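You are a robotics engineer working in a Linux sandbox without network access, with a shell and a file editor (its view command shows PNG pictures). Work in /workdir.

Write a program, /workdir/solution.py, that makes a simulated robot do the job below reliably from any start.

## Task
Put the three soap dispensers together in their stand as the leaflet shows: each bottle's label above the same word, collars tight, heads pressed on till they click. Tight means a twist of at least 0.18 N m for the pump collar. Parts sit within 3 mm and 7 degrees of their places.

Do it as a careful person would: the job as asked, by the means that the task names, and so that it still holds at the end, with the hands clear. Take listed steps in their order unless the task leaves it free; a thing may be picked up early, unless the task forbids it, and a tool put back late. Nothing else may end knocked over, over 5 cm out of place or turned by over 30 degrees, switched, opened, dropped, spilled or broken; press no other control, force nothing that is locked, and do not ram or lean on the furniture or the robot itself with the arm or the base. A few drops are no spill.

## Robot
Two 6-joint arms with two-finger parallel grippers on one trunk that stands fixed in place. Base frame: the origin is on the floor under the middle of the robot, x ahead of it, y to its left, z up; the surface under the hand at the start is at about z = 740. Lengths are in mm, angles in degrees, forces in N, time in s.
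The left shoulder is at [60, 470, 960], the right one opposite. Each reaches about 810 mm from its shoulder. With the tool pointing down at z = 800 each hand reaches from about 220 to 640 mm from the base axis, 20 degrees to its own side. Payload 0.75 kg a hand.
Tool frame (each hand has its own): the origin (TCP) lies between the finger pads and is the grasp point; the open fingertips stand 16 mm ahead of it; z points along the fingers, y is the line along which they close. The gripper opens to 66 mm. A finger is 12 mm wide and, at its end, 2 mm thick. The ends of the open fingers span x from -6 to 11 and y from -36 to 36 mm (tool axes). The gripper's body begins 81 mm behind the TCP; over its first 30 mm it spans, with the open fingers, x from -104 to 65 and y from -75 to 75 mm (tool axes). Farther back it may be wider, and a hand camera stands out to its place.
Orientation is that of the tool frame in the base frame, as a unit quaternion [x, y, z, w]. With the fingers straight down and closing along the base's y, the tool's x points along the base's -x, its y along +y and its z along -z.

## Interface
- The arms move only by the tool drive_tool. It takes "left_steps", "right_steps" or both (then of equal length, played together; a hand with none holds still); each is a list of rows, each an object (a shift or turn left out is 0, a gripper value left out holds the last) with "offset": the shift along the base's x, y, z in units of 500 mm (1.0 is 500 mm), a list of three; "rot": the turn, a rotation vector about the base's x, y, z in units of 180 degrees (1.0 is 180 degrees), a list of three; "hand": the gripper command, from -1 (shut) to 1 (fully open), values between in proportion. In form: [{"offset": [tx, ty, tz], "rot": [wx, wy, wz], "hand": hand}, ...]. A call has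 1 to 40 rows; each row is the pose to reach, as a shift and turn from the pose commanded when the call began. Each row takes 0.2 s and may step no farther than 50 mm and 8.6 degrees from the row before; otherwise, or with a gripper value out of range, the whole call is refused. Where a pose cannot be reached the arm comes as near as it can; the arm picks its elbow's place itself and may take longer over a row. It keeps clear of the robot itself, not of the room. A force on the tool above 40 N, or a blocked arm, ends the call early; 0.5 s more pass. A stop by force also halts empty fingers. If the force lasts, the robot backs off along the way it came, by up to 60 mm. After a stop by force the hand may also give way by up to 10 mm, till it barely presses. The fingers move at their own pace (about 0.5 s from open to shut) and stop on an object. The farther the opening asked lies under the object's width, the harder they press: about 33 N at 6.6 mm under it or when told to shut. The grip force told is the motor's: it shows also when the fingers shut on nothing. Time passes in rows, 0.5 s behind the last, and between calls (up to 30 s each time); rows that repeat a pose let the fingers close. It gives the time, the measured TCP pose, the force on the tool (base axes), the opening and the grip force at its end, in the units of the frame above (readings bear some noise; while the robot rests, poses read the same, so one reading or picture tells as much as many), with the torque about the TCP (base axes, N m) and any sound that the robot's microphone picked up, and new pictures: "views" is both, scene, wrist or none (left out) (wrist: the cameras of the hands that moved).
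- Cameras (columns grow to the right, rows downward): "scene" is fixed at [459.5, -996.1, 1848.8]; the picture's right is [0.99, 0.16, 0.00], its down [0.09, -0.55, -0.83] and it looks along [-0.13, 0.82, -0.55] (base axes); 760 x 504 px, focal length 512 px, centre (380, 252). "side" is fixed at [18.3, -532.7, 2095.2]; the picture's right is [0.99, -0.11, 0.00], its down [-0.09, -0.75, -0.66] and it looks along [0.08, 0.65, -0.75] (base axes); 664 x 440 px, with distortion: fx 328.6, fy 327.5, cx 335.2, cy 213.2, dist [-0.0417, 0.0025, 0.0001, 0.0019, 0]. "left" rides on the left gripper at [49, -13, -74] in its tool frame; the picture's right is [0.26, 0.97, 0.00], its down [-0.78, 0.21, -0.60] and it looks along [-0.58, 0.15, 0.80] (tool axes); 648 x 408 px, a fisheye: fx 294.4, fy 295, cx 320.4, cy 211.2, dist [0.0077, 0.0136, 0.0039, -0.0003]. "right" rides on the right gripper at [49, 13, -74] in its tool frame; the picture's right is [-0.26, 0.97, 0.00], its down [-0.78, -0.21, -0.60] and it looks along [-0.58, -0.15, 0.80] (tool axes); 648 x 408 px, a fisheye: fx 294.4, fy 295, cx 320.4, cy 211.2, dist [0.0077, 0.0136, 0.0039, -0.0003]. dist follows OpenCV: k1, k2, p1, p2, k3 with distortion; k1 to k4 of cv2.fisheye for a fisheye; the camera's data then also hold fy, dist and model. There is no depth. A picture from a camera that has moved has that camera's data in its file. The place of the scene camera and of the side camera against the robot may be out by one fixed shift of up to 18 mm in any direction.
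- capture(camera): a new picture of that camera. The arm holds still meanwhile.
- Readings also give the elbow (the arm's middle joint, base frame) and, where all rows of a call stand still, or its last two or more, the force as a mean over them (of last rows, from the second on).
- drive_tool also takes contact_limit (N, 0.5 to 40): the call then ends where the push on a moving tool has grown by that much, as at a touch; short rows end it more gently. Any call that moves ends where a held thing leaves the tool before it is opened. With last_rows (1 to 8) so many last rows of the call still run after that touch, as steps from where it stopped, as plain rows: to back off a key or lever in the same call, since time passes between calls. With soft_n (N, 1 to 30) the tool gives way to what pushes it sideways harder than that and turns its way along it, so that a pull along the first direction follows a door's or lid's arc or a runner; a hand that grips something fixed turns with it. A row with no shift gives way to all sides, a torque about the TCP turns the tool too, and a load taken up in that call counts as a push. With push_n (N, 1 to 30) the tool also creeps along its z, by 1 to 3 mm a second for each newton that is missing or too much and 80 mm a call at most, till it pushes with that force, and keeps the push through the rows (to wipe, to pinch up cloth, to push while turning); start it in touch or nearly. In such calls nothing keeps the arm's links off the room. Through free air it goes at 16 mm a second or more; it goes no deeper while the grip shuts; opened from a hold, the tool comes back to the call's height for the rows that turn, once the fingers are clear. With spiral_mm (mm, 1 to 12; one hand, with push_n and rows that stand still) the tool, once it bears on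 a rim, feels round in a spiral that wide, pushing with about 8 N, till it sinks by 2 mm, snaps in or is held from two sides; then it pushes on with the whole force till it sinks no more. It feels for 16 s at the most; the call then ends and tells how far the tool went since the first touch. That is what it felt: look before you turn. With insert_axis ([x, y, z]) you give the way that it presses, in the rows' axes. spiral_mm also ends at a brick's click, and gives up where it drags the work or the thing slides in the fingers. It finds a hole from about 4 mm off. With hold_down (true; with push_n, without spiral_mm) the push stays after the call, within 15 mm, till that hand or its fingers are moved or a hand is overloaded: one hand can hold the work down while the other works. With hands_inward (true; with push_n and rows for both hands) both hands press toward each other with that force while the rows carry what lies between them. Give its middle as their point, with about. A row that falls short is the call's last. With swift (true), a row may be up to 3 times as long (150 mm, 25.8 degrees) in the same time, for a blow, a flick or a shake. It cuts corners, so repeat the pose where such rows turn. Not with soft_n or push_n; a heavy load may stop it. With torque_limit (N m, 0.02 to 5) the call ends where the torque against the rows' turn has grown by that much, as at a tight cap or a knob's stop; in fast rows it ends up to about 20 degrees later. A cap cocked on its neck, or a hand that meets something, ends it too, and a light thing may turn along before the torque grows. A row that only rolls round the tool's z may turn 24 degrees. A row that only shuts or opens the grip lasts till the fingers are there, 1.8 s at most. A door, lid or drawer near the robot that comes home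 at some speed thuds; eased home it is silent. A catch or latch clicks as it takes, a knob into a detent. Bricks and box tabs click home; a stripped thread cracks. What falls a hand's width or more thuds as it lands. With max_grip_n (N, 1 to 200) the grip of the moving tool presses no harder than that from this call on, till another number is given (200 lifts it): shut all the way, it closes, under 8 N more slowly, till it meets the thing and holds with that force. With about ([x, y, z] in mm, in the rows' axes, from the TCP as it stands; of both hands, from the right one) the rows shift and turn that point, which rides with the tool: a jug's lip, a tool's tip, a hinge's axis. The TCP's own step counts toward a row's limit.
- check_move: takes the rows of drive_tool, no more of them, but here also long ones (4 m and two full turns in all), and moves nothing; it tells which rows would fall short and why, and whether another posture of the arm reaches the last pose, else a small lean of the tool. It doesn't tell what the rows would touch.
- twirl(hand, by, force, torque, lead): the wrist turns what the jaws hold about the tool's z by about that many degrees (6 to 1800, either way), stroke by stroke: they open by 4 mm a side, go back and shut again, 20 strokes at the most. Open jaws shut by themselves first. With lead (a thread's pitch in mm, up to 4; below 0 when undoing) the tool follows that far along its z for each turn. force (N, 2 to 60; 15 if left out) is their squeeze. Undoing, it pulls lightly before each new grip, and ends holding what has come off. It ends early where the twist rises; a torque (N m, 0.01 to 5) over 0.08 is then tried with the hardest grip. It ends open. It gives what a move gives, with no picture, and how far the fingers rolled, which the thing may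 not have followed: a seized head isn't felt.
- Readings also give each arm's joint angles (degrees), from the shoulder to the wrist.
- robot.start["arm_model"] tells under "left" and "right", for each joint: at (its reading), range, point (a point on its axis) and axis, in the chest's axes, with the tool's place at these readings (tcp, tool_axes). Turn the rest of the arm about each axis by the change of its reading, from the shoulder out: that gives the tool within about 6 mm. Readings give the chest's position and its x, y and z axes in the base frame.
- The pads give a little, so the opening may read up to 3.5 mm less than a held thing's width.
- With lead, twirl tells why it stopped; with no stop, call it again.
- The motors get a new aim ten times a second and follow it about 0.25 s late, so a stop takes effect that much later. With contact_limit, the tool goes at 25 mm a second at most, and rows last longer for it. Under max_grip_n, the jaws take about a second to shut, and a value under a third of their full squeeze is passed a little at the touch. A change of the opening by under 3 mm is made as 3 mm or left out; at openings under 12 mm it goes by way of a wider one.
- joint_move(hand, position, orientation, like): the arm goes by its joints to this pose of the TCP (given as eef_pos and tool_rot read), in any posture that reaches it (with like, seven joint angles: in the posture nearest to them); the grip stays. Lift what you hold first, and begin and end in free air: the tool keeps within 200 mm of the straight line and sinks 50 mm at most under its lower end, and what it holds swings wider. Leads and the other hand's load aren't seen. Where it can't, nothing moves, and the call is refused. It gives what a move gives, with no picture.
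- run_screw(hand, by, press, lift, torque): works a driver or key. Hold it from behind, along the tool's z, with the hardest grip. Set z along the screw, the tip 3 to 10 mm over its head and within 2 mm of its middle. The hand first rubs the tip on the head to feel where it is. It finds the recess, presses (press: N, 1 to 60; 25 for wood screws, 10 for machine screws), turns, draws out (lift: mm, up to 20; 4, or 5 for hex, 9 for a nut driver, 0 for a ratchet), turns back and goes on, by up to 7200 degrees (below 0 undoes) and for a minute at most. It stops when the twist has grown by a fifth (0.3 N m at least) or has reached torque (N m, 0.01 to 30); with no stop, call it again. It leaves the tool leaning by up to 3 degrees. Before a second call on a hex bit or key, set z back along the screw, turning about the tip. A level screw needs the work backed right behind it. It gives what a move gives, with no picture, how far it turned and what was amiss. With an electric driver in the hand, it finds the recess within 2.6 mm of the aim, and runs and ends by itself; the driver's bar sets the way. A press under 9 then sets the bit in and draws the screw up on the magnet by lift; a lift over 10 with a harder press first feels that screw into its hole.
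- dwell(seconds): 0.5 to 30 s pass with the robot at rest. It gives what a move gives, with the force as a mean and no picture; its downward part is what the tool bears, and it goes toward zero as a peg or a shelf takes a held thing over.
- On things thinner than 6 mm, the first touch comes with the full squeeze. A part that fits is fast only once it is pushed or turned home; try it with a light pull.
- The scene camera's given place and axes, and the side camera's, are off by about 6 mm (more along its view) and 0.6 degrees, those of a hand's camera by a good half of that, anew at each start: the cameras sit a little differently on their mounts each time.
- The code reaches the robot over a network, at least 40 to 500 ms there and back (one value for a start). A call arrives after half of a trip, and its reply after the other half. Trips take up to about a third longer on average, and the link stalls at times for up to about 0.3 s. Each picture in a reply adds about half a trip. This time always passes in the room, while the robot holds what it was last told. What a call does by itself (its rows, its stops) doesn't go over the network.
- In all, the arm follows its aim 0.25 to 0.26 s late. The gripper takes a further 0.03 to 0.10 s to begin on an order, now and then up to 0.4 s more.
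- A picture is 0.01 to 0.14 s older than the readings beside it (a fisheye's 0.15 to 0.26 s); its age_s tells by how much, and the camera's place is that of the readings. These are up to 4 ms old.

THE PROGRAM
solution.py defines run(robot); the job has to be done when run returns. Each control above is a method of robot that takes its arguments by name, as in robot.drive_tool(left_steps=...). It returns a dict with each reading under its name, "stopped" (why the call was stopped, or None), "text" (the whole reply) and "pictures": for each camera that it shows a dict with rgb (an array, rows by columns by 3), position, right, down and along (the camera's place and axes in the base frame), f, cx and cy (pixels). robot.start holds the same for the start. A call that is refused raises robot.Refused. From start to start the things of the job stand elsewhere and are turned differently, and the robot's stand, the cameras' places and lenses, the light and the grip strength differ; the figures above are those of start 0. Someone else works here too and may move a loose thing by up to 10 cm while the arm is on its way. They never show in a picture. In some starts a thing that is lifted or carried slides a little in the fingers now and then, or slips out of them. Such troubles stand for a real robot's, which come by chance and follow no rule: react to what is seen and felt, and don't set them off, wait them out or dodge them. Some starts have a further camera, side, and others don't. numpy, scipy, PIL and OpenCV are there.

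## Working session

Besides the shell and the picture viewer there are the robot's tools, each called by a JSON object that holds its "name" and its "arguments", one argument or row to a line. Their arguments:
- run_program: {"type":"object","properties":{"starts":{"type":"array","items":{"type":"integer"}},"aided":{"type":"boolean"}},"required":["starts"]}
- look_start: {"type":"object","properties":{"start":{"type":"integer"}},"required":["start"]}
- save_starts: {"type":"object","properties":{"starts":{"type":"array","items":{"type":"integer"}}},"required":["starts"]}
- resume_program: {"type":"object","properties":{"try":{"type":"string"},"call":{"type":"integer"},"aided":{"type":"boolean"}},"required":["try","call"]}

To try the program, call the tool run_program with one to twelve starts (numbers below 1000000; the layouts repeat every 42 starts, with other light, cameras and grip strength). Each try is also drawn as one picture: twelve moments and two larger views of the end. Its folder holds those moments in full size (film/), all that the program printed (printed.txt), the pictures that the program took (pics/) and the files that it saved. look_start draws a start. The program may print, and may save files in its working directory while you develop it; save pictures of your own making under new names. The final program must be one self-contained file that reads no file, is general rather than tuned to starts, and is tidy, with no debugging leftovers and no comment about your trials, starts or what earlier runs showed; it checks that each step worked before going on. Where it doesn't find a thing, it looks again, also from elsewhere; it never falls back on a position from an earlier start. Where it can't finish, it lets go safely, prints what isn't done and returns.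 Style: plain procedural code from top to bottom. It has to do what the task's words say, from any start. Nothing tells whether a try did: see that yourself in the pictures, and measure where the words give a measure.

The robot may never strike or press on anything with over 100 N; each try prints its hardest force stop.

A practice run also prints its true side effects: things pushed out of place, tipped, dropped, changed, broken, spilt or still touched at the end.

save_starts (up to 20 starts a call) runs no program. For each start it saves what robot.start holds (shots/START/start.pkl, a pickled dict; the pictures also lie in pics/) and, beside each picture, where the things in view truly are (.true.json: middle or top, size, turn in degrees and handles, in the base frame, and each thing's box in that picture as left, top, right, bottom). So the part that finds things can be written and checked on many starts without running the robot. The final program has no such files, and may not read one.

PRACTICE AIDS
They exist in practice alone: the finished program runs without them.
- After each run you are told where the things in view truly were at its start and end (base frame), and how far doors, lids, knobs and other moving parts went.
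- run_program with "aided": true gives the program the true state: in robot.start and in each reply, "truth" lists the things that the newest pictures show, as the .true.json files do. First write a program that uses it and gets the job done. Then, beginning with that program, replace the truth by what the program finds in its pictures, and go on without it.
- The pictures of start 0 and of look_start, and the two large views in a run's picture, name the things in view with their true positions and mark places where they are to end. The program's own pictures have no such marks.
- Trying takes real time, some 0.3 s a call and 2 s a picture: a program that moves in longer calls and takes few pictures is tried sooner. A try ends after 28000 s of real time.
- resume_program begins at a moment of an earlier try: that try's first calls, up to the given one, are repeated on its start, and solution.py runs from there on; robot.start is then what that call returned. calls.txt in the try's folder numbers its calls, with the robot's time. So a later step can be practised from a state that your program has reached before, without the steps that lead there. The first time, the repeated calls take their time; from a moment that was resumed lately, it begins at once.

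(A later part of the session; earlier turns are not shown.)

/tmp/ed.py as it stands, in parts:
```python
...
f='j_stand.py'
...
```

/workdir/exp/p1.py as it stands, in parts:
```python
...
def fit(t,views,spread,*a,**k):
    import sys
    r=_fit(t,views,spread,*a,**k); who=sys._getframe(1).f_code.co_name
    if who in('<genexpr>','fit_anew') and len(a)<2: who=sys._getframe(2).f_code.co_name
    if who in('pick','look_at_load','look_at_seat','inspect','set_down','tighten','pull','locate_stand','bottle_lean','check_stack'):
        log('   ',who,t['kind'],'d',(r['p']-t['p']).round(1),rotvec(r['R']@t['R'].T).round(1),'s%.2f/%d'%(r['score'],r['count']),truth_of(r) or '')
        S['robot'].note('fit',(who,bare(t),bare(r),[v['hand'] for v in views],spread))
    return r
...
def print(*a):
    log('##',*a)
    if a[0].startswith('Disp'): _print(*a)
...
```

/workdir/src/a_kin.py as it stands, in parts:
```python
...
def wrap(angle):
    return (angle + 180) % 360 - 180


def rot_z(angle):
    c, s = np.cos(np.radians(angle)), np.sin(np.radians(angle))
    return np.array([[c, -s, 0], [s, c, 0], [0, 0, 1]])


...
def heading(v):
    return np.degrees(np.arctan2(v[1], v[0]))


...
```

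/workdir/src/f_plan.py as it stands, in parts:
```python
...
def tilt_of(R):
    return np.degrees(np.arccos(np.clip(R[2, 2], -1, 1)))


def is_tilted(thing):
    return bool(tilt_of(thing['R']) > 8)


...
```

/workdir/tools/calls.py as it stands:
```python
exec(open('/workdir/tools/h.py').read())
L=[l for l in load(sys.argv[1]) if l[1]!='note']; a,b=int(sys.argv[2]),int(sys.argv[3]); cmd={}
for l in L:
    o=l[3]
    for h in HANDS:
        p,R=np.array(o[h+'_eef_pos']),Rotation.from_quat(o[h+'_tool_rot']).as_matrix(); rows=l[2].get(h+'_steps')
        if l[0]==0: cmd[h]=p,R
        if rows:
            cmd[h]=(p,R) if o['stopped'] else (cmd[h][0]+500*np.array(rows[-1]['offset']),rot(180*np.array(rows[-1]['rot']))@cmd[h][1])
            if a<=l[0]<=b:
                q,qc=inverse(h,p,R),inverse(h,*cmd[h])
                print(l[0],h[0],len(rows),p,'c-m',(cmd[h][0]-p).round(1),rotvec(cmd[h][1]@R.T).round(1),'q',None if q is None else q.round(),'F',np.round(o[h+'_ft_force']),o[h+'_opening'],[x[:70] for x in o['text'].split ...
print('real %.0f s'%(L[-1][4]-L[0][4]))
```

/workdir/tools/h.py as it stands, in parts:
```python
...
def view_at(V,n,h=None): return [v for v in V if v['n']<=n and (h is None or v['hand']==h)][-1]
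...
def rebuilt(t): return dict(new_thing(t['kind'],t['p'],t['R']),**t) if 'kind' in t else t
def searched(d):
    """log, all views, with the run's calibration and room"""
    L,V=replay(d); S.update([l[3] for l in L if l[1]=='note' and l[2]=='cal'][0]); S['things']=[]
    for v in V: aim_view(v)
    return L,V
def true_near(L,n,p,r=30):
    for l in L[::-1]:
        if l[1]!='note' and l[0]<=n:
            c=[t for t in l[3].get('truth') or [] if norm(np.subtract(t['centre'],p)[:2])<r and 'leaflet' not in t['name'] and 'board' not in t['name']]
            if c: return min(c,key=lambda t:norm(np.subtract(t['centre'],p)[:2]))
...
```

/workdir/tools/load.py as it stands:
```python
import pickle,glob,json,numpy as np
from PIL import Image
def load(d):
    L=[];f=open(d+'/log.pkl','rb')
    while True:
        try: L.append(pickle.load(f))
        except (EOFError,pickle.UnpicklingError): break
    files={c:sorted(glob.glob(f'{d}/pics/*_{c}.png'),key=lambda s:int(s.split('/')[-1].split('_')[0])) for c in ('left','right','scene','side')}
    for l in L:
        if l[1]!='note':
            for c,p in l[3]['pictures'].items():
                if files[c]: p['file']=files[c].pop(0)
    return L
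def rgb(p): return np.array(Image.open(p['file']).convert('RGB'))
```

```bash
cd /workdir; sed -n 305,326p runs/023_start1221/dev.txt | cut -c1-170; python tools/calls.py runs/023_start1221 378 398 | cut -c1-220; echo; sed -n 520,541p runs/023_start1249/dev.txt | cut -c1-170;  python tools/calls.py runs/023_start1249 572 592 | cut -c1-220
```

```text
364 946s     inspect spring d [-0.4 -0.3  0. ] [0. 0. 0.] s0.56/71 ('T', [314, -140], 104.0, 0, [880.0, 896.0])
364 946s     inspect spring d [ 0.5  0.2 -1.6] [-0.1 -2.6 -0. ] s0.59/49 ('T', [314, -140], 104.0, 0, [880.0, 896.0])
364 946s     inspect spring d [ 0.5  0.6 -1.5] [ 1.7 -2.   0.1] s0.68/25 ('T', [314, -140], 104.0, 0, [880.0, 896.0])
364 946s FIT head [634.  -88.9 737.4] yaw 162 tilt 0 ('T', [624, -81], -109.0, 0, [740.0, 761.0]) s0.63 pocket 0 right cost 85 grip 38/-35 cpu 104
365 955s     pick head d [0.1 0.7 0.4] [0.  0.  0.1] s0.59/189 ('T', [624, -81], -109.0, 0, [740.0, 761.0])
368 961s     grip 24.5 True
369 966s     look_at_load head d [-0.1  0.1 -0. ] [ 0.7 -1.1  0.5] s0.64/113 ('T', [273, 15], -91.0, 3, [919.0, 942.0])
369 966s     look_at_seat collar d [-0.6  0.1 -1.1] [0. 0. 0.] s0.67/96 ('T', [318, -49], 112.0, 0, [862.0, 880.0])
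370 968s     carry 920 [1.2 0.7 1. ]
373 972s     carry 908 [0.3 0.2 0.6]
374 973s     carry 900 [0.3 0.5 3.8]
375 974s     press 12 911.6
376 976s   ! ['heard: snap']
376 976s     press 16 906.9
378 980s     inspect head d [ 0.1 -0.3  2.8] [ 0.   0.  -2.5] s0.53/187 ('T', [309, 38], -81.0, 1, [896.0, 918.0])
378 980s     inspect head d [-0.9 -0.6  2.8] [-0.8  4.1 -1.2] s0.53/187 ('T', [309, 38], -81.0, 1, [896.0, 918.0])
378 980s     inspect head d [-0.4 -1.4  3.8] [-3.1  2.2 -2.2] s0.53/181 ('T', [309, 38], -81.0, 1, [896.0, 918.0])
380 990s looked [321.22  39.99 913.56] [('right', 161), ('right', 159)]
380 990s     inspect head d [-0.  -0.6  0.1] [ 0.   0.  10.8] s0.61/592 ('T', [309, 38], -81.0, 1, [896.0, 918.0])
380 990s     inspect head d [ 0.6 -0.4 -0.2] [ 0.3 -2.7 -0.9] s0.53/618 ('T', [309, 38], -81.0, 1, [896.0, 918.0])
380 990s     inspect head d [ 0.6 -0.5 -0.2] [ 0.2 -2.8 -0.9] s0.53/620 ('T', [309, 38], -81.0, 1, [896.0, 918.0])
380 990s AIM 10.8
378 r 5 [311.9  37.9 960.1] c-m [-0.2  0.2 19. ] [ 3.4 -1.5  0.2] q [  68.   24.   83.  -20.   43. -146.] F [ 0.  3. -6.] 66.1 
379 r 7 [333.3  54.2 986.8] c-m [-0.9 -0.9  2.1] [ 2.1 -0.9 -0.3] q [  67.   37.   51.  -13.   74. -143.] F [ -7. -16.  -3.] 66.1 
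380 r 21 [352.3 -14.4 934.1] c-m [ 0.3 -1.3 -1.6] [ 0.  -0.9 -0.9] q [ 44.  32.  77.  42.  66. -93.] F [1. 1. 4.] 66.1 
381 r 35 [319.4  40.4 937.8] c-m [-10.    0.5  -0.9] [ 1.  -0.9  1.6] q [  67.   25.   87.  -21.   35. -146.] F [6. 9. 6.] 39.8 
382 r 2 [319.6  40.8 937.4] c-m [-10.9  -1.6 -16.4] [-0.5  0.3  1.5] q [  67.   25.   87.  -21.   35. -145.] F [-0. -7. 11.] 39.8 
383 r 2 [319.6  40.9 937.4] c-m [-10.9  -1.6 -16.4] [-0.5  0.2  1.3] q [  67.   25.   87.  -21.   35. -145.] F [ 0. -6. 11.] 39.8 
384 r 2 [319.8  40.9 937.3] c-m [-11.1  -1.6 -16.3] [-0.5  0.2  1.3] q [  67.   25.   87.  -21.   35. -145.] F [ 0. -6. 12.] 39.8 
385 r 3 [318.9  41.6 936.3] c-m [-1.6 -2.  -1.4] [ 1.4 -0.4 -0. ] q [  67.   25.   87.  -21.   35. -145.] F [-2. -4.  3.] 0.7 
386 r 3 [317.8  43.3 936.3] c-m [-0.8  1.4  2.7] [ 1.8 -1.  -0.1] q [  70.   27.   84.  -30.   41. -129.] F [ -3. -11.  -1.] 0.7 
387 r 3 [318.   43.2 936.5] c-m [-0.6  0.4  8.2] [ 2.5 -1.1  0.2] q [  70.   27.   83.  -30.   42. -129.] F [ 1.  0. -2.] 39.8 
388 r 5 [319.   43.4 974.9] c-m [-1.1 -0.6 18.6] [ 3.2 -1.6  0.2] q [  70.   25.   79.  -27.   47. -133.] F [ 2.  4. -5.] 65.9 
389 r 7 [332.2  54.2 987.1] c-m [ 0.1 -1.5  1.9] [ 1.6 -0.8  0.1] q [  67.   37.   52.  -13.   74. -143.] F [ -7. -15.  -4.] 65.9 
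390 r 21 [354.3 -14.8 935.3] c-m [-1.6 -1.6 -2.8] [ 0.2 -0.8 -0.5] q [ 44.  32.  76.  42.  66. -92.] F [0. 1. 4.] 65.9 
391 r 35 [319.9  41.1 937.3] c-m [-10.1  -0.2   0.1] [ 1.2 -0.9  1.5] q [  67.   25.   87.  -20.   35. -147.] F [5. 9. 6.] 38.9 
392 r 2 [319.8  41.9 937.2] c-m [-8.8 -1.  -2.4] [ 1.3 -0.3  0.8] q [  67.   25.   87.  -20.   34. -148.] F [4. 7. 7.] 38.9 
393 r 2 [318.8  40.6 936.9] c-m [ -9.8  -1.4 -15.4] [-0.4 -0.1  1.2] q [  67.   25.   87.  -20.   35. -147.] F [-2. -7.  9.] 38.7 
394 r 2 [319.   40.5 936.9] c-m [ -9.6  -1.3 -15.4] [-0.5 -0.1  1.2] q [  67.   25.   87.  -20.   35. -147.] F [ 0. -8. 10.] 38.7 
395 r 3 [318.5  40.1 936. ] c-m [-1.8 -1.1 -1.6] [ 1.4 -0.6  0.1] q [  67.   25.   87.  -20.   35. -148.] F [0. 1. 4.] 0.0 
396 r 3 [317.2  41.8 936.6] c-m [-0.9  1.4  1.8] [ 1.9 -0.8 -0.1] q [  70.   27.   84.  -29.   42. -130.] F [ -3. -11.  -1.] 0.0 
397 r 3 [317.4  41.6 936.9] c-m [-0.8  0.3  7.8] [ 2.2 -1.2  0.4] q [  70.   27.   84.  -29.   42. -129.] F [3. 8. 0.] 40.0 
398 r 5 [318.2  41.9 975.4] c-m [-1.2 -0.8 18.1] [ 3.1 -1.4  0. ] q [  70.   24.   80.  -26.   47. -133.] F [ 2.  4. -4.] 66.1 
real 2247 s

555 1423s     inspect spring d [-0.1  0.2 -2.7] [ 0.1  1.9 -0. ] s0.55/164 ('T', [321, 44], -176.0, 0, [880.0, 896.0])
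555 1423s FIT head [ 400.7 -300.2  753. ] yaw -154 tilt 0 ('T', [408, -391], 119.0, 0, [752.0, 773.0]) s0.68 pocket 2 right cost 28 grip -160/-12 cpu 116
557 1436s     pick head d [-0.1  0.7  0.1] [ 0.   0.  -0.8] s0.63/177 ('T', [408, -391], 119.0, 0, [752.0, 773.0])
561 1443s     grip 24.5 True
562 1450s     look_at_load head d [-0.1  0.  -0.5] [ 0.1  0.2 -1.3] s0.41/126 ('T', [408, -391], 119.0, 0, [752.0, 773.0])
562 1450s     look_at_load head d [-0.7 -0.1 -1.3] [-0.2  1.2 -1.6] s0.42/127 ('T', [408, -391], 119.0, 0, [752.0, 773.0])
562 1450s     look_at_load head d [ 0.3  0.3 -0.6] [ 1.3 -1.1 -2.2] s0.39/126 ('T', [408, -391], 119.0, 0, [752.0, 773.0])
562 1450s     look_at_seat collar d [0.1 4.7 0.5] [0. 0. 0.] s0.67/54 ('T', [322, 43], 33.0, 0, [862.0, 880.0])
563 1453s     carry 921 [ 0.8 -0.9 -2.6]
568 1458s     carry 909 [-0.2 -0.4 -0.5]
569 1460s     carry 901 [0.5 1.4 2.7]
570 1461s   ! ['heard: snap']
570 1461s     press 12 906.0
572 1465s     inspect head d [-0.6  0.2  0.2] [0.  0.  0.9] s0.47/176 ('T', [408, -391], 119.0, 0, [752.0, 773.0])
572 1465s     inspect head d [-0.8  0.2  0.2] [-0.2  0.8  0.9] s0.44/191 ('T', [408, -391], 119.0, 0, [752.0, 773.0])
572 1465s     inspect head d [-1.   0.2  0.2] [-0.4  1.4  0.6] s0.44/190 ('T', [408, -391], 119.0, 0, [752.0, 773.0])
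574 1474s looked [321.79  47.98 914.59] [('right', 164), ('right', 163)]
574 1474s     inspect head d [-0.4  0.5  0.3] [0.  0.  5.8] s0.54/578 ('T', [408, -391], 119.0, 0, [752.0, 773.0])
574 1474s     inspect head d [0.4 0.4 0.3] [-0.7 -2.6  2.3] s0.54/613 ('T', [408, -391], 119.0, 0, [752.0, 773.0])
574 1474s     inspect head d [0.4 0.3 0.3] [-1.  -2.8  1.9] s0.54/596 ('T', [408, -391], 119.0, 0, [752.0, 773.0])
574 1474s AIM 5.8
582 1502s     inspect head d [-0.4  0.3 -0.1] [0.  0.  5.9] s0.46/208 ('T', [408, -391], 119.0, 0, [752.0, 773.0])
572 r 5 [319.7  41.8 952.9] c-m [-0.2 -1.2 17.7] [ 3.4 -1.7 -0.3] q [  67.   42.   48.  -12.   82. -144.] F [-1. -2. -5.] 65.9 
573 r 5 [339.7  53.7 983.7] c-m [-2.7 -1.2 19.1] [ 3.3 -1.9 -0.1] q [  67.   40.   48.  -16.   77. -142.] F [-0. -0. -6.] 65.9 
574 r 21 [349.7 -15.7 920.6] c-m [-0.1 -2.5 -2.3] [-0.2 -0.6 -0.8] q [ 45.  33.  75.  38.  67. -91.] F [1. 1. 5.] 65.9 
575 r 28 [331.1  39.6 928.5] c-m [-13.    2.8   6.7] [ 1.9 -1.   1.7] q [  66.   41.   54.  -13.   75. -139.] F [10. 18.  5.] 40.0 
576 r 2 [330.1  40.3 928.3] c-m [-12.9   1.8   0.8] [ 1.5 -0.6  1.5] q [  66.   41.   55.  -13.   74. -139.] F [ 8. 11.  5.] 40.0 
577 r 2 [329.9  40.7 927.9] c-m [-12.8   1.1  -2.3] [ 1.2 -0.6  1.4] q [  66.   41.   55.  -13.   74. -139.] F [ 9. 15. 10.] 40.0 
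578 r 2 [329.8  40.7 927.8] c-m [-12.8   0.9  -4.6] [ 0.9 -0.4  1.3] q [  66.   40.   56.  -13.   73. -139.] F [ 9. 14. 10.] 40.0 
579 r 3 [329.6  40.3 926. ] c-m [-2.1 -1.5  1. ] [ 1.6 -1.   0.1] q [  66.   40.   56.  -13.   73. -139.] F [2. 5. 4.] 0.0 
580 r 2 [333.2  40.2 925.4] c-m [-4.5  0.6  0.8] [ 1.7 -1.4  0.2] q [  67.   42.   53.  -14.   75. -133.] F [ -5. -17.  -2.] 0.0 
581 r 3 [338.9  37.3 927.5] c-m [-5.9  1.8  5. ] [ 2.  -1.   0.7] q [  66.   42.   53.  -15.   75. -132.] F [-1. -3.  1.] 40.0 
582 r 5 [335.7  38.6 961.5] c-m [-1.5 -0.6 12.6] [ 2.5 -1.5  0.1] q [  66.   41.   47.  -14.   82. -134.] F [-3. -7. -6.] 65.9 
583 r 6 [339.6  56.4 988.3] c-m [-2.8 -2.6 16.9] [ 3.  -1.6  0.6] q [  67.   40.   46.  -17.   77. -142.] F [ 5. 12.  0.] 65.9 
584 r 21 [350.1 -16.2 922. ] c-m [-1.  -1.7 -3.7] [-0.  -0.9 -0.5] q [ 45.  33.  75.  38.  68. -91.] F [2. 1. 4.] 65.9 
585 r 28 [330.5  39.1 928.6] c-m [-12.6   3.4   7.1] [ 2.2 -1.3  1.7] q [  66.   41.   53.  -13.   76. -139.] F [ 9. 14.  3.] 40.7 
586 r 2 [330.1  39.8 928.3] c-m [-13.    2.5   3.1] [ 1.8 -0.8  1.5] q [  66.   41.   54.  -13.   75. -139.] F [ 9. 15.  6.] 40.7 
587 r 2 [329.9  40.8 928. ] c-m [-13.    1.3   0. ] [ 1.6 -0.7  1.6] q [  66.   41.   54.  -13.   75. -139.] F [ 9. 15.  8.] 40.7 
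588 r 2 [329.7  40.8 928. ] c-m [-12.7   1.3   0. ] [ 1.6 -0.7  1.6] q [  66.   41.   54.  -13.   75. -139.] F [ 9. 14.  7.] 40.7 
589 r 3 [328.9  40.4 927.8] c-m [-1.5 -1.   6.3] [ 2.2 -1.2  0.1] q [  66.   41.   55.  -13.   75. -139.] F [4. 9. 1.] 0.0 
590 r 2 [331.4  39.9 928.6] c-m [-3.7  0.8 -1. ] [ 1.4 -0.8 -0.1] q [  67.   42.   53.  -14.   76. -133.] F [ -5. -14.   0.] 0.0 
591 r 3 [337.4  37.5 930.5] c-m [-6.5  1.1  4.8] [ 2.  -1.   0.5] q [  66.   42.   53.  -15.   76. -133.] F [4. 7. 4.] 40.0 
592 r 5 [335.3  38.8 966.6] c-m [-2.9 -0.5  2.2] [ 1.9 -1.3  0.3] q [  67.   42.   45.  -15.   84. -134.] F [ -8. -19.  -5.] 65.9 
real 3118 s
```

```bash
cd /workdir; cat > /tmp/yaw2.py <<'EOF'
exec(open('/workdir/tools/h.py').read())
def scanA(seen,views,spread,covers):
    ways=[fit(dict(seen,R=seen['R']@rot_z(y)),views,[0]*6,covers,0) for y in range(0,360,4)]
    sc=np.array([w['score'] for w in ways]); peaks=[k for k in np.argsort(-sc) if sc[k]>=max(sc[k-1],sc[(k+1)%len(sc)])][:5]
    return [fit(ways[k],views,[1.2,1.2,1,0,0,2.5],covers) for k in peaks]
def scanB(seen,views,spread,covers):
    ways=[fit(dict(seen,R=seen['R']@rot_z(y)),views,[1,1,.7,0,0,2.5],covers,2) for y in range(0,360,8)]
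    ways.sort(key=lambda w:-w['score'])
    return [fit(w,views,[1.2,1.2,1,0,0,2.5],covers) for w in ways[:3]]
for a in sys.argv[1:]:
    d,ns=a.split(':'); ns=[int(n) for n in ns.split(',') if n]; d=glob.glob('/workdir/runs/*start'+d)[-1]
    L,V=searched(d); done=set()
    for l in L:
        if l[1]=='note' and l[2]=='fit' and l[3][1]['kind']=='head' and l[3][0] in('pick','set_down','inspect') and (l[0],l[3][0]) not in done and (not ns or l[0] in ns):
            done.add((l[0],l[3][0])); who,t,r,hands,spread=l[3]; t=rebuilt(t)
            if is_tilted(t): continue
            v=[x for x in V if x['n']<=l[0]][-len(hands):]; seen=fit(t,v,spread); y0=heading(t['R'][:,0]); out=[]
            for f in(scanA,scanB):
                t0=time.process_time(); c=sorted(f(seen,v,spread,()),key=lambda w:-w['score'])
                out.append(' '.join('%.0f:%.2f'%(wrap(heading(w['R'][:,0])-y0),w['score']) for w in c[:3])+' %.1fs'%(time.process_time()-t0))
            T=true_near(L,l[0],t['p'],15)
            print(d[-4:],l[0],who,len(v),'seen %.0f:%.2f'%(wrap(heading(seen['R'][:,0])-y0),seen['score']),'| A',out[0],'| B',out[1])
EOF
(python /tmp/yaw2.py 1219:478,480 1220:423,425 > /tmp/o1.txt &  python /tmp/yaw2.py 1249:557,572,574 1221:378,380,400 > /tmp/o2.txt; wait); cat /tmp/o1.txt /tmp/o2.txt
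```

```text
1219 478 inspect 1 seen 5:0.47 | A -15:0.59 178:0.51 -164:0.50 1.9s | B -15:0.59 -15:0.59 178:0.51 2.7s
1219 480 inspect 3 seen 2:0.45 | A -15:0.57 178:0.47 -173:0.47 4.8s | B -15:0.57 -15:0.57 -15:0.57 9.3s
1220 423 inspect 1 seen 2:0.51 | A -14:0.63 2:0.51 -32:0.50 1.8s | B -14:0.63 -14:0.63 -14:0.63 3.4s
1220 425 inspect 3 seen -1:0.53 | A -14:0.64 -28:0.54 -2:0.53 4.9s | B -14:0.64 -14:0.64 -27:0.54 8.1s
1249 557 pick 1 seen -1:0.63 | A -1:0.63 -12:0.51 14:0.51 1.7s | B -1:0.63 -1:0.63 -1:0.63 2.7s
1249 572 inspect 1 seen 1:0.47 | A 20:0.59 -154:0.48 165:0.47 1.6s | B 20:0.59 20:0.59 -154:0.48 2.5s
1249 574 inspect 3 seen 6:0.54 | A 21:0.63 33:0.54 105:0.50 5.4s | B 20:0.63 20:0.63 21:0.63 7.8s
1221 378 inspect 1 seen -3:0.53 | A 11:0.63 -4:0.54 -74:0.52 1.7s | B 11:0.63 11:0.63 11:0.63 2.6s
1221 380 inspect 3 seen 11:0.61 | A 11:0.61 28:0.54 -71:0.52 4.8s | B 11:0.61 11:0.61 11:0.61 7.6s
1221 400 inspect 3 seen -1:0.52 | A 14:0.60 -1:0.52 29:0.52 4.7s | B 14:0.60 13:0.60 14:0.60 7.7s
```

```bash
cd /workdir; grep -n -E "TIGHTEN|turn |tighten|grip .* (True|False)|##|  !|LOOK" runs/023_start1218/dev.txt | awk -F: '$1>230' | cut -c1-175 | head -90
```

```text
239:247 688s     grip 32.6 True
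249:259 710s TIGHTEN collar [ 326.1 -137.3  870.3] yaw 167 tilt 0 ('T', [321, -143], 157.0, 0, [868.0, 886.0]) s0.71
250:262 724s     tighten collar d [ 0.6  1.3 -1.5] [0. 0. 0.] s0.63/140 ('T', [321, -143], 157.0, 0, [868.0, 886.0])
251:265 730s     grip 33.1 True
252:266 733s     turn 232 twist -0.03 33.1 [-1.  -0.3 -0.5] 
253:270 740s     grip 33.1 True
254:271 744s     turn 464 twist 0.01 33.1 [-0.1 -0.5 -0.1] 
255:274 749s     grip 32.2 True
256:275 753s     turn 690 twist 0.00 32.2 [-1.  -0.1  0.3] 
257:281 761s     grip 32.9 True
258:282 762s     turn 695 twist 0.04 32.9 [ 1.2  2.2 -4.3] 
259:283 769s   ! ['stopped in row 23 (right hand): the torque grew by the amount asked; the commanded pose is now the measured one']
260:283 769s     turn 737 twist -0.06 32.9 [ 2.5  1.3 -4.3] STOP
261:284 770s     turn 737 twist 0.13 32.9 [ 2.6  1.1 -4.6] 
262:285 771s     turn 738 twist 0.25 32.9 [ 2.6  1.2 -4.6] 
263:286 772s     turn 740 twist 0.20 32.9 [ 2.3  1.  -4.6] 
264:287 772s     turn 742 twist 0.17 32.6 [ 2.4  0.9 -4.6] 
265:288 773s     turn 745 twist 0.14 32.6 [ 2.5  1.  -4.7] 
266:289 774s     turn 748 twist 0.05 32.4 [ 2.6  0.8 -4.7] 
267:295 782s     grip 32.4 True
268:296 783s     turn 751 twist 0.34 32.2 [ 1.2  3.6 -3. ] 
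269:297 794s   ! ['stopped in row 36 (right hand): the held thing left the tool; the commanded pose is now the measured one']
270:297 794s     turn 823 twist -0.07 0.0 [11.4 -2.1 -1.5] STOP
271:298 795s     turn 824 twist 0.06 0.0 [11.7 -2.4 -1.5] 
272:299 796s     turn 826 twist 0.00 0.0 [11.9 -2.4 -1.5] 
273:300 797s     turn 828 twist -0.03 0.0 [12.4 -1.8 -1.4] 
274:301 798s     turn 831 twist 0.03 0.0 [12.5 -2.1 -1. ] 
275:302 798s     turn 832 twist 0.06 0.0 [12.4 -2.2 -1.1] 
276:303 800s     turn 834 twist 0.08 0.0 [12.5 -2.3 -1.2] 
277:309 807s     grip 0.0 False
278:312 811s     tighten collar d [ 4.1 -8.8 -1.4] [0. 0. 0.] s0.33/113 ('T', [313, -159], 141.0, 10, [864.0, 889.0])
279:312 811s ## Trying again, as the collar has not come tight.
280:312 811s TIGHTEN collar [ 326.7 -136.   868.8] yaw 167 tilt 0 ('T', [313, -159], 141.0, 10, [864.0, 889.0]) s0.63
281:313 813s     tighten collar d [-0.3 -6.6  0. ] [0. 0. 0.] s0.26/134 ('T', [313, -159], 141.0, 10, [864.0, 889.0])
282:313 813s ## Trying again, as the collar does not show where it was.
291:317 828s ## Trying again, as the collar is not on its seat.
292:317 828s LOOK AGAIN [array([ 329.38, -135.12,  880.42])]
330:328 916s ## Trying again, as the collar is no longer where it was.
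331:328 916s LOOK AGAIN [array([ 503.59, -423.34,  751.19])]
364:338 1000s ## Trying again, as the collar is no longer where it was.
365:338 1000s LOOK AGAIN [array([ 527.77, -251.34,  765.31])]
397:352 1098s     grip 32.2 True
408:363 1118s TIGHTEN collar [321.  -47.8 868.6] yaw -13 tilt 0 ('T', [317, -53], 167.0, 0, [868.0, 886.0]) s0.66
409:365 1128s     tighten collar d [ 0.5  1.3 -0.4] [0. 0. 0.] s0.68/133 ('T', [317, -53], 167.0, 0, [868.0, 886.0])
410:371 1137s     grip 33.1 True
411:372 1141s     turn 231 twist 0.02 33.1 [-0.7 -0.2  2.2] 
412:377 1149s     grip 33.1 True
413:378 1153s     turn 463 twist 0.03 33.1 [0.3 0.2 3.1] 
414:383 1161s     grip 32.4 True
415:384 1164s     turn 689 twist 0.10 32.4 [-0.1  0.4 -1.2] 
416:389 1172s     grip 32.9 True
417:390 1173s     turn 695 twist 0.03 32.9 [ 1.3  2.3 -3.4] 
418:391 1180s   ! ['stopped in row 29 (right hand): the torque grew by the amount asked; the commanded pose is now the measured one']
419:391 1180s     turn 747 twist -0.05 31.9 [ 2.   0.8 -3.3] STOP
420:392 1181s     turn 748 twist 0.13 31.9 [ 1.8  0.8 -3.3] 
421:393 1182s     turn 748 twist 0.34 31.9 [ 1.8  0.8 -3.3] 
422:396 1187s     tighten collar d [ 0.6 -0.4  0.2] [0. 0. 0.] s0.70/127 ('T', [318, -54], 155.0, 0, [862.0, 880.0])
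425:404 1203s     grip 32.4 True
435:415 1222s LOOK AGAIN []
464:438 1374s LOOK AGAIN []
493:464 1558s LOOK AGAIN []
522:493 1770s LOOK AGAIN []
558:525 2000s TIGHTEN collar [319.3  42.2 868.6] yaw -88 tilt 0 ('T', [317, 37], 78.0, 0, [868.0, 886.0]) s0.64
559:527 2018s     tighten collar d [-0.  -0.2 -1.1] [0. 0. 0.] s0.63/133 ('T', [317, 37], 78.0, 0, [868.0, 886.0])
560:531 2025s     grip 32.9 True
561:532 2028s     turn 231 twist 0.07 32.9 [ 0.8 -0.5  3.7] 
562:536 2035s     grip 33.1 True
563:537 2038s     turn 463 twist 0.07 33.4 [1.4 1.  1.6] 
564:543 2047s     grip 32.4 True
565:544 2050s     turn 689 twist 0.02 32.4 [ 1.7 -0.3  0. ] 
566:550 2059s     grip 33.1 True
567:551 2060s     turn 695 twist 0.02 33.1 [ 2.7 -2.   0.9] 
568:552 2067s   ! ['stopped in row 23 (left hand): the torque grew by the amount asked; the commanded pose is now the measured one']
569:552 2067s     turn 734 twist 0.02 33.1 [ 1.2 -2.5  0.4] STOP
570:553 2068s     turn 735 twist 0.21 33.1 [ 1.1 -2.6  0.4] 
571:554 2069s     turn 736 twist 0.34 33.1 [ 1.3 -2.8  0.4] 
572:557 2072s     tighten collar d [ 0.7 -0.7 -0.3] [0. 0. 0.] s0.65/128 ('T', [317, 36], 66.0, 0, [862.0, 880.0])
575:559 2086s ## Trying again, as the collar is no longer where it was.
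576:559 2086s LOOK AGAIN [array([256.45, 562.43, 753.86])]
613:576 2230s LOOK AGAIN []
655:612 2505s ## Trying again, as the collar is no longer where it was.
657:613 2512s ## Dispenser 1: not done: spring, head
658:613 2512s ## Dispenser 2: not done: spring, head
659:613 2512s ## Dispenser 3: not done: collar, spring, head
```

```bash
cd /workdir; cat > /tmp/c.py <<'EOF'
exec(open('/workdir/tools/h.py').read())
d='/workdir/runs/023_start1218'; L,V=searched(d)
for l in L:
    if l[1]=='note' and l[2]=='fit' and l[3][0]=='tighten':
        t=rebuilt(l[3][1]); v=[view_at(V,l[0],l[3][3][0])]
        print(l[0],[( (r['p']-t['p']).round(1), round(tilt_of(r['R'])), round(r['score'],2)) for r in (fit(t,v,s) for s in ([2,2,1.5,0,0,0],[6,6,2,3,3,0],[9,9,2,4,4,0],[11,11,1,0,0,0]))])
EOF
python /tmp/c.py; grep -n -E "##|FIT|RELAY|LOOK|  !" runs/023_start1227/dev.txt | tail -22 | cut -c1-190;  grep -n -E "##|FIT|RELAY|LOOK|  !" runs/023_start1235/dev.txt | tail -32 | cut -c1-190
```

```text
262 [(array([ 0.6,  1.2, -1.5]), 0, np.float64(0.55)), (array([ 0.8,  1.3, -1.6]), 0, np.float64(0.56)), (array([ 0.8,  1.3, -1.6]), 0, np.float64(0.56)), (array([ 0.5,  1. , -0.9]), 0, np.float64(0.55))]
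312 [(array([ 1.7, -5.8, -0.3]), 0, np.float64(0.24)), (array([ -5.4, -17.6,   0. ]), 3, np.float64(0.48)), (array([ -6.7, -15.8,   4.7]), 7, np.float64(0.57)), (array([ -6.9, -17.8,   1.7]), 0, np.float64(0.5))]
313 [(array([-0.5, -6.6,  0.3]), 0, np.float64(0.26)), (array([ -6.3, -16.5,  -0.9]), 6, np.float64(0.62)), (array([ -5.7, -17.1,  -1. ]), 7, np.float64(0.62)), (array([ -8.3, -17.5,   0.4]), 0, np.float64(0.58))]
365 [(array([ 0.4,  1.2, -0.1]), 0, np.float64(0.59)), (array([ 0.7,  1.2, -0.2]), 1, np.float64(0.6)), (array([ 0.7,  1.3, -0.2]), 1, np.float64(0.59)), (array([ 0.5,  1.2, -0.2]), 0, np.float64(0.59))]
396 [(array([ 0.7, -0.5,  0.2]), 0, np.float64(0.59)), (array([ 0.8, -0.3,  0.5]), 1, np.float64(0.59)), (array([ 0.6, -0.3,  1. ]), 1, np.float64(0.6)), (array([ 0.7, -0.5,  0.2]), 0, np.float64(0.59))]
527 [(array([-0.3, -0.2, -0.8]), 0, np.float64(0.56)), (array([ 0.1, -0.3, -1.1]), 1, np.float64(0.56)), (array([ 0.1, -0.3, -0.9]), 1, np.float64(0.56)), (array([-0.3, -0.1, -0.5]), 0, np.float64(0.56))]
557 [(array([ 0.6, -0.4, -0.4]), 0, np.float64(0.6)), (array([ 0.7, -0.4, -0.3]), 1, np.float64(0.6)), (array([ 0.6, -0.4, -0.2]), 1, np.float64(0.6)), (array([ 0.6, -0.4, -0.3]), 0, np.float64(0.6))]
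208:256 665s   ! ['stopped in row 33 (right hand): the torque grew by the amount asked; the commanded pose is now the measured one']
213:261 671s FIT collar [ 389.8 -296.1  749. ] yaw -15 tilt 0 ('T', [336, -42], 61.0, 0, [862.0, 880.0]) s0.48 pocket 2 right cost 0 grip 45/0 cpu 75
215:262 677s ## Trying again, as the collar is no longer where it was.
216:262 677s LOOK AGAIN [array([ 389.84, -296.09,  757.96])]
220:265 691s FIT collar [ 410.  -267.2  749.2] yaw 0 tilt 0 ('T', [336, -42], 61.0, 0, [862.0, 880.0]) s0.60 pocket 2 right cost 1 grip -0/0 cpu 79
244:302 774s   ! ['stopped in row 25 (right hand): the torque grew by the amount asked; the commanded pose is now the measured one']
249:307 780s FIT collar [407.4 526.7 749.6] yaw 5 tilt 0 ('T', [408, 525], 120.0, 0, [752.0, 770.0]) s0.66 pocket 0 left cost 0 grip -0/0 cpu 81
273:349 867s   ! ['stopped in row 29 (left hand): the torque grew by the amount asked; the commanded pose is now the measured one']
278:354 874s FIT spring [ 355.7 -245.8  750.7] yaw 27 tilt 0 ('T', [360, -247], 22.0, 0, [752.0, 768.0]) s0.49 pocket 1 right cost 1 grip 30/0 cpu 85
294:367 910s FIT spring [390.5 287.  750.3] yaw 2 tilt 0 ('T', [393, 286], 36.0, 0, [752.0, 768.0]) s0.46 pocket 0 left cost 0 grip -30/0 cpu 88
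310:389 958s ## Trying again, as the rack cannot be moved.
311:389 958s ## Trying again, as the rack cannot be moved.
312:389 958s ## Trying again, as the rack cannot be moved.
313:389 958s ## Trying again, as the rack cannot be moved.
314:389 958s ## Trying again, as the rack cannot be moved.
315:389 958s ## Trying again, as the rack cannot be moved.
316:389 958s ## Trying again, as the rack cannot be moved.
317:389 958s ## Trying again, as the rack cannot be moved.
318:389 958s ## Trying again, as the rack cannot be moved.
319:390 980s ## Dispenser 1: not done: head
320:390 980s ## Dispenser 2: not done: head
321:390 980s ## Dispenser 3: not done: spring, head
237:242 726s   ! ['stopped in row 21 (right hand): the torque grew by the amount asked; the commanded pose is now the measured one']
242:247 732s FIT collar [302.4 315.4 753.4] yaw -17 tilt 0 ('T', [302, -51], 10.0, 0, [862.0, 880.0]) s0.65 pocket 2 left cost 1 grip -15/0 cpu 120
266:281 809s   ! ['stopped in row 26 (left hand): the torque grew by the amount asked; the commanded pose is now the measured one']
271:286 815s FIT collar [ 430.5 -141.7  753.6] yaw -75 tilt 0 ('T', [428, -144], -30.0, 0, [752.0, 770.0]) s0.59 pocket 0 right cost 0 grip 120/0 cpu 122
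293:322 891s   ! ['stopped in row 22 (right hand): the torque grew by the amount asked; the commanded pose is now the measured one']
298:327 897s FIT spring [471.1 206.9 752.3] yaw -15 tilt 0 ('T', [469, 205], -45.0, 0, [752.0, 768.0]) s0.67 pocket 1 left cost 18 grip -15/12 cpu 126
314:342 938s ## Trying again, as the spring sits askew.
315:342 938s FIT spring [ 318.1 -409.4  753.8] yaw 19 tilt 0 ('T', [312, -410], 124.0, 0, [752.0, 768.0]) s0.52 pocket 0 right cost 6 grip -15/0 cpu 130
331:354 971s FIT spring [500.  263.6 752.3] yaw 0 tilt 0 ('T', [499, 261], 12.0, 0, [752.0, 768.0]) s0.57 pocket 2 left cost 1 grip -30/0 cpu 133
347:371 1012s FIT spring [304.7 -49.1 866.5] yaw -45 tilt 0 ('T', [302, -50], -76.0, 0, [880.0, 896.0]) s0.58 pocket 1 right cost 0 grip 105/0 cpu 136
349:373 1022s ## Trying again, as the spring is no longer where it was.
350:373 1022s LOOK AGAIN [array([304.67, -49.06, 874.22])]
375:384 1089s LOOK AGAIN []
404:407 1239s RELAY spring [224.2 298.5 759.9] yaw -179 tilt 62 ('T', [303, 40], -51.0, 0, [880.0, 896.0]) s0.38 left cost 135 grip -0/68 to [323. 166. 754.] lean 12 cpu 171
407:412 1256s ## Trying again, as the spring did not come between the fingers.
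408:412 1256s LOOK AGAIN [array([220.63, 297.36, 763.48])]
432:424 1329s LOOK AGAIN []
452:439 1417s ## Trying again, as the spring is out of reach.
453:439 1417s LOOK AGAIN [array([214.61,  -9.6 , 749.78])]
477:457 1538s RELAY spring [222.9  39.  753.2] yaw -180 tilt 70 ('T', [303, 40], -51.0, 0, [880.0, 896.0]) s0.39 left cost 145 grip 20/90 to [329. 162. 761.] lean 85 cpu 227
478:459 1557s ## Trying again, as a move was refused: row 1 steps farther than a row can; nothing moved.
479:459 1557s RELAY spring [222.9  39.  753.2] yaw -180 tilt 70 ('T', [303, 40], -51.0, 0, [880.0, 896.0]) s0.39 left cost 145 grip 20/90 to [329. 162. 761.] lean 85 cpu 230
480:460 1565s ## Trying again, as a move was refused: row 1 steps farther than a row can; nothing moved.
481:460 1565s RELAY spring [222.9  39.  753.2] yaw -180 tilt 70 ('T', [303, 40], -51.0, 0, [880.0, 896.0]) s0.39 left cost 145 grip 20/90 to [329. 162. 761.] lean 85 cpu 232
482:461 1574s ## Trying again, as a move was refused: row 1 steps farther than a row can; nothing moved.
483:461 1574s RELAY spring [222.9  39.  753.2] yaw -180 tilt 70 ('T', [303, 40], -51.0, 0, [880.0, 896.0]) s0.39 left cost 145 grip 20/90 to [329. 162. 761.] lean 85 cpu 234
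484:462 1583s ## Trying again, as a move was refused: row 1 steps farther than a row can; nothing moved.
485:462 1583s RELAY spring [222.9  39.  753.2] yaw -180 tilt 70 ('T', [303, 40], -51.0, 0, [880.0, 896.0]) s0.39 left cost 145 grip 20/90 to [329. 162. 761.] lean 85 cpu 236
486:464 1598s ## Trying again, as a move was refused: row 1 steps farther than a row can; nothing moved.
487:465 1604s ## Dispenser 1: not done: head
488:465 1604s ## Dispenser 2: not done: spring, head
489:465 1604s ## Dispenser 3: not done: head
```

```bash
cd /workdir; sed -n 298,350p runs/023_start1235/dev.txt | cut -c1-170; python tools/calls.py runs/023_start1235 455 465 | cut -c1-250; grep -h "inspect spring" runs/02[23]*/dev.txt | awk '{print $1,$2}' | uniq -c | awk '{print $1}' | sort | uniq -c
```

```text
327 897s FIT spring [471.1 206.9 752.3] yaw -15 tilt 0 ('T', [469, 205], -45.0, 0, [752.0, 768.0]) s0.67 pocket 1 left cost 18 grip -15/12 cpu 126
329 908s     pick spring d [-0.  -0.3 -0.3] [0. 0. 0.] s0.62/124 ('T', [469, 205], -45.0, 0, [752.0, 768.0])
332 913s     grip 16.9 True
333 918s     look_at_load spring d [ 0.5  0.5 -0.7] [ 1.2  0.6 -0. ] s0.64/55 ('T', [307, -62], -76.0, 0, [916.0, 932.0])
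333 918s     look_at_seat collar d [-0.6 -0.5 -0.2] [0. 0. 0.] s0.68/126 ('T', [302, -51], 10.0, 0, [862.0, 880.0])
334 919s     carry 921 [0.7 0.4 0.9]
335 920s     carry 909 [0.4 1.  1.1]
336 921s     carry 899 [0.4 0.  0.3]
337 923s     carry 884 [ 0.4 -0.3  1.3]
339 926s     inspect spring d [ 0.6 -0.1 -0.8] [0. 0. 0.] s0.49/49 ('T', [302, -50], -76.0, 0, [880.0, 896.0])
339 926s     inspect spring d [ 0.3  0.4 -3. ] [-2.4 -3.   0.3] s0.54/49 ('T', [302, -50], -76.0, 0, [880.0, 896.0])
339 926s     inspect spring d [ 3.2 -2.2 -6.1] [-14.7 -14.4   2.6] s0.61/56 ('T', [302, -50], -76.0, 0, [880.0, 896.0])
342 938s looked [304.28 -48.72 896.73] [('left', 157), ('right', 161)]
342 938s     inspect spring d [0.4 0.3 0.6] [0. 0. 0.] s0.51/228 ('T', [302, -50], -76.0, 0, [880.0, 896.0])
342 938s     inspect spring d [ 0.7 -0.4  1.2] [ 0.4 -1.5  0.1] s0.52/245 ('T', [302, -50], -76.0, 0, [880.0, 896.0])
342 938s     inspect spring d [  0.   -0.5 -14.5] [-1.4  2.5  0.1] s0.58/79 ('T', [302, -50], -76.0, 0, [880.0, 896.0])
342 938s ## Trying again, as the spring sits askew.
342 938s FIT spring [ 318.1 -409.4  753.8] yaw 19 tilt 0 ('T', [312, -410], 124.0, 0, [752.0, 768.0]) s0.52 pocket 0 right cost 6 grip -15/0 cpu 130
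343 946s     pick spring d [ 0.4  1.7 -0. ] [0. 0. 0.] s0.54/125 ('T', [312, -410], 124.0, 0, [752.0, 768.0])
345 950s     grip 16.9 True
346 954s     look_at_load spring d [-0.1  0.  -0.2] [ 0.1 -0.2 -0.3] s0.72/65 ('T', [318, -123], 164.0, 0, [918.0, 934.0])
346 954s     look_at_seat collar d [ 0.  -0.3 -0.4] [0. 0. 0.] s0.75/124 ('T', [301, -141], -45.0, 0, [862.0, 880.0])
347 956s     carry 921 [ 0.5  0.8 -0.8]
348 958s     carry 909 [-0.3 -0.  -0.9]
349 958s     carry 899 [-0.2  0.1  0.3]
350 960s     carry 884 [ 0.1  0.7 -0.5]
352 963s     inspect spring d [-0.3 -0.3 -0.3] [0. 0. 0.] s0.54/80 ('T', [300, -141], 164.0, 0, [880.0, 896.0])
352 963s     inspect spring d [ 0.6 -0.6 -1.8] [ 1.  -9.9  0.3] s0.63/55 ('T', [300, -141], 164.0, 0, [880.0, 896.0])
352 963s     inspect spring d [ 2.   0.8 -2.8] [  4.5 -14.   -0.2] s0.63/44 ('T', [300, -141], 164.0, 0, [880.0, 896.0])
354 971s looked [ 304.1  -138.14  896.61] [('right', 161), ('right', 162)]
354 971s     inspect spring d [-0.3 -0.2 -0.1] [0. 0. 0.] s0.51/220 ('T', [300, -141], 164.0, 0, [880.0, 896.0])
354 971s     inspect spring d [-1.3  0.3  0.2] [2.2 3.8 0.1] s0.52/223 ('T', [300, -141], 164.0, 0, [880.0, 896.0])
354 971s     inspect spring d [-0.9 -0.2  0. ] [0.1 2.5 0.5] s0.56/176 ('T', [300, -141], 164.0, 0, [880.0, 896.0])
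354 971s FIT spring [500.  263.6 752.3] yaw 0 tilt 0 ('T', [499, 261], 12.0, 0, [752.0, 768.0]) s0.57 pocket 2 left cost 1 grip -30/0 cpu 133
356 984s     pick spring d [-0.8 -0.2 -0.3] [0. 0. 0.] s0.60/127 ('T', [499, 261], 12.0, 0, [752.0, 768.0])
358 988s     grip 16.6 True
359 992s     look_at_load spring d [ 0.6 -1.6 -0.5] [ 0.2  0.  -0.1] s0.63/57 ('T', [303, 13], -50.0, 0, [923.0, 939.0])
359 992s     look_at_seat collar d [-0.1  0.2 -0.3] [0. 0. 0.] s0.71/120 ('T', [302, -51], 10.0, 0, [862.0, 880.0])
360 994s     carry 922 [0.  0.2 1.5]
365 999s     carry 910 [ 0.1  1.7 -1.6]
366 1000s     carry 900 [-0.1  0.2  0.8]
367 1002s     carry 885 [ 0.7 -0.1 -0.1]
369 1005s     inspect spring d [ 0.4 -0.3 -0.1] [0. 0. 0.] s0.50/62 ('T', [303, 40], -51.0, 0, [880.0, 896.0])
369 1005s     inspect spring d [ 1.8 -2.3 -0.5] [-8.8 -4.7  0.2] s0.56/50 ('T', [303, 40], -51.0, 0, [880.0, 896.0])
369 1005s     inspect spring d [  1.2  -6.3 -13.7] [-25.8  -0.6   0.4] s0.64/45 ('T', [303, 40], -51.0, 0, [880.0, 896.0])
371 1012s looked [305.1   40.91 897.61] [('left', 158), ('left', 157)]
371 1012s     inspect spring d [ 0.2 -0.1  0. ] [0. 0. 0.] s0.53/249 ('T', [303, 40], -51.0, 0, [880.0, 896.0])
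371 1012s     inspect spring d [ 0.2 -0.1  0. ] [-0.1 -0.2 -0. ] s0.53/248 ('T', [303, 40], -51.0, 0, [880.0, 896.0])
371 1012s     inspect spring d [1.1 0.1 1.1] [-2.4 -4.3  0. ] s0.51/265 ('T', [303, 40], -51.0, 0, [880.0, 896.0])
371 1012s FIT spring [304.7 -49.1 866.5] yaw -45 tilt 0 ('T', [302, -50], -76.0, 0, [880.0, 896.0]) s0.58 pocket 1 right cost 0 grip 105/0 cpu 136
373 1022s     pick spring d [ 1.  -0.1 -0.1] [0. 0. 0.] s0.35/31 ('T', [302, -50], -76.0, 0, [880.0, 896.0])
373 1022s ## Trying again, as the spring is no longer where it was.
373 1022s LOOK AGAIN [array([304.67, -49.06, 874.22])]
455 r 24 [ 267.3 -473.7 1004.4] c-m [-3.  -2.7 -4.5] [-0.1  0.6 -0.2] q [ -0. -27. 127.  -1.  82.   7.] F [ 8. -1.  2.] 66.1 
456 l 18 [214.8 198.6 816.7] c-m [-2.3  2.9 -8.2] [-1.   1.1  0.1] q [ 51.  18. 120.  18.  56.  40.] F [ 2. -2.  4.] 66.1 
457 l 36 [269.5 224.2 794.6] c-m [-0.4  2.3 -8.5] [ 1.  -0.4 -0.4] q [  39.   20.  123.   24.   47. -129.] F [-0.  0.  3.] 66.1 
458 l 30 [231.4 142.6 955. ] c-m [-2.5  0.2 -8.3] [-1.3  0.8 -0.1] q [ 44.   2. 116.  41.  63.  36.] F [ 1. -1.  5.] 66.1 
459 l 30 [221.2  86.3 962.1] c-m [-1.7  1.1  0.8] [-2.4 -1.   0.3] q [ 49.   2. 119.  58.  49.  77.] F [ 8. -7. -2.] 66.1 
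460 l 30 [221.   74.  963.9] c-m [-1.7  1.5  2. ] [-2.3 -0.4 -0.7] q [ 50.   3. 119.  62.  48.  11.] F [ 4. -5. -2.] 66.1 
461 l 30 [221.8  73.6 965.3] c-m [-2.1  2.2  1.2] [-1.8 -1.8  0.8] q [ 50.   3. 119.  61.  47. 115.] F [ 7. -9. -2.] 66.1 
462 l 30 [221.7  73.6 964.5] c-m [-0.4  1.2  1.7] [-1.  -0.5 -1.3] q [ 50.   3. 119.  62.  48. -54.] F [ 4. -5. -4.] 66.1 
463 l 30 [223.2  69.7 960. ] c-m [-0.1 -1.3  5.9] [-2.1 -1.9  0.7] q [ 50.   5. 118.  63.  47. 133.] F [ 3. -2. -5.] 66.1 
464 l 30 [222.4  76.8 965.3] c-m [-1.7  1.8  0.9] [-0.1 -0.7 -0.5] q [  50.    3.  119.   60.   47. -106.] F [ 7. -8. -1.] 66.1 
465 l 25 [ 272.6  471.2 1006.6] c-m [-1.5  3.7 -6.7] [-0.8  0.1  0.2] q [  0. -28. 127.  -1.  80.  11.] F [ 8. -0.  1.] 66.1 
real 2645 s
    107 3
```

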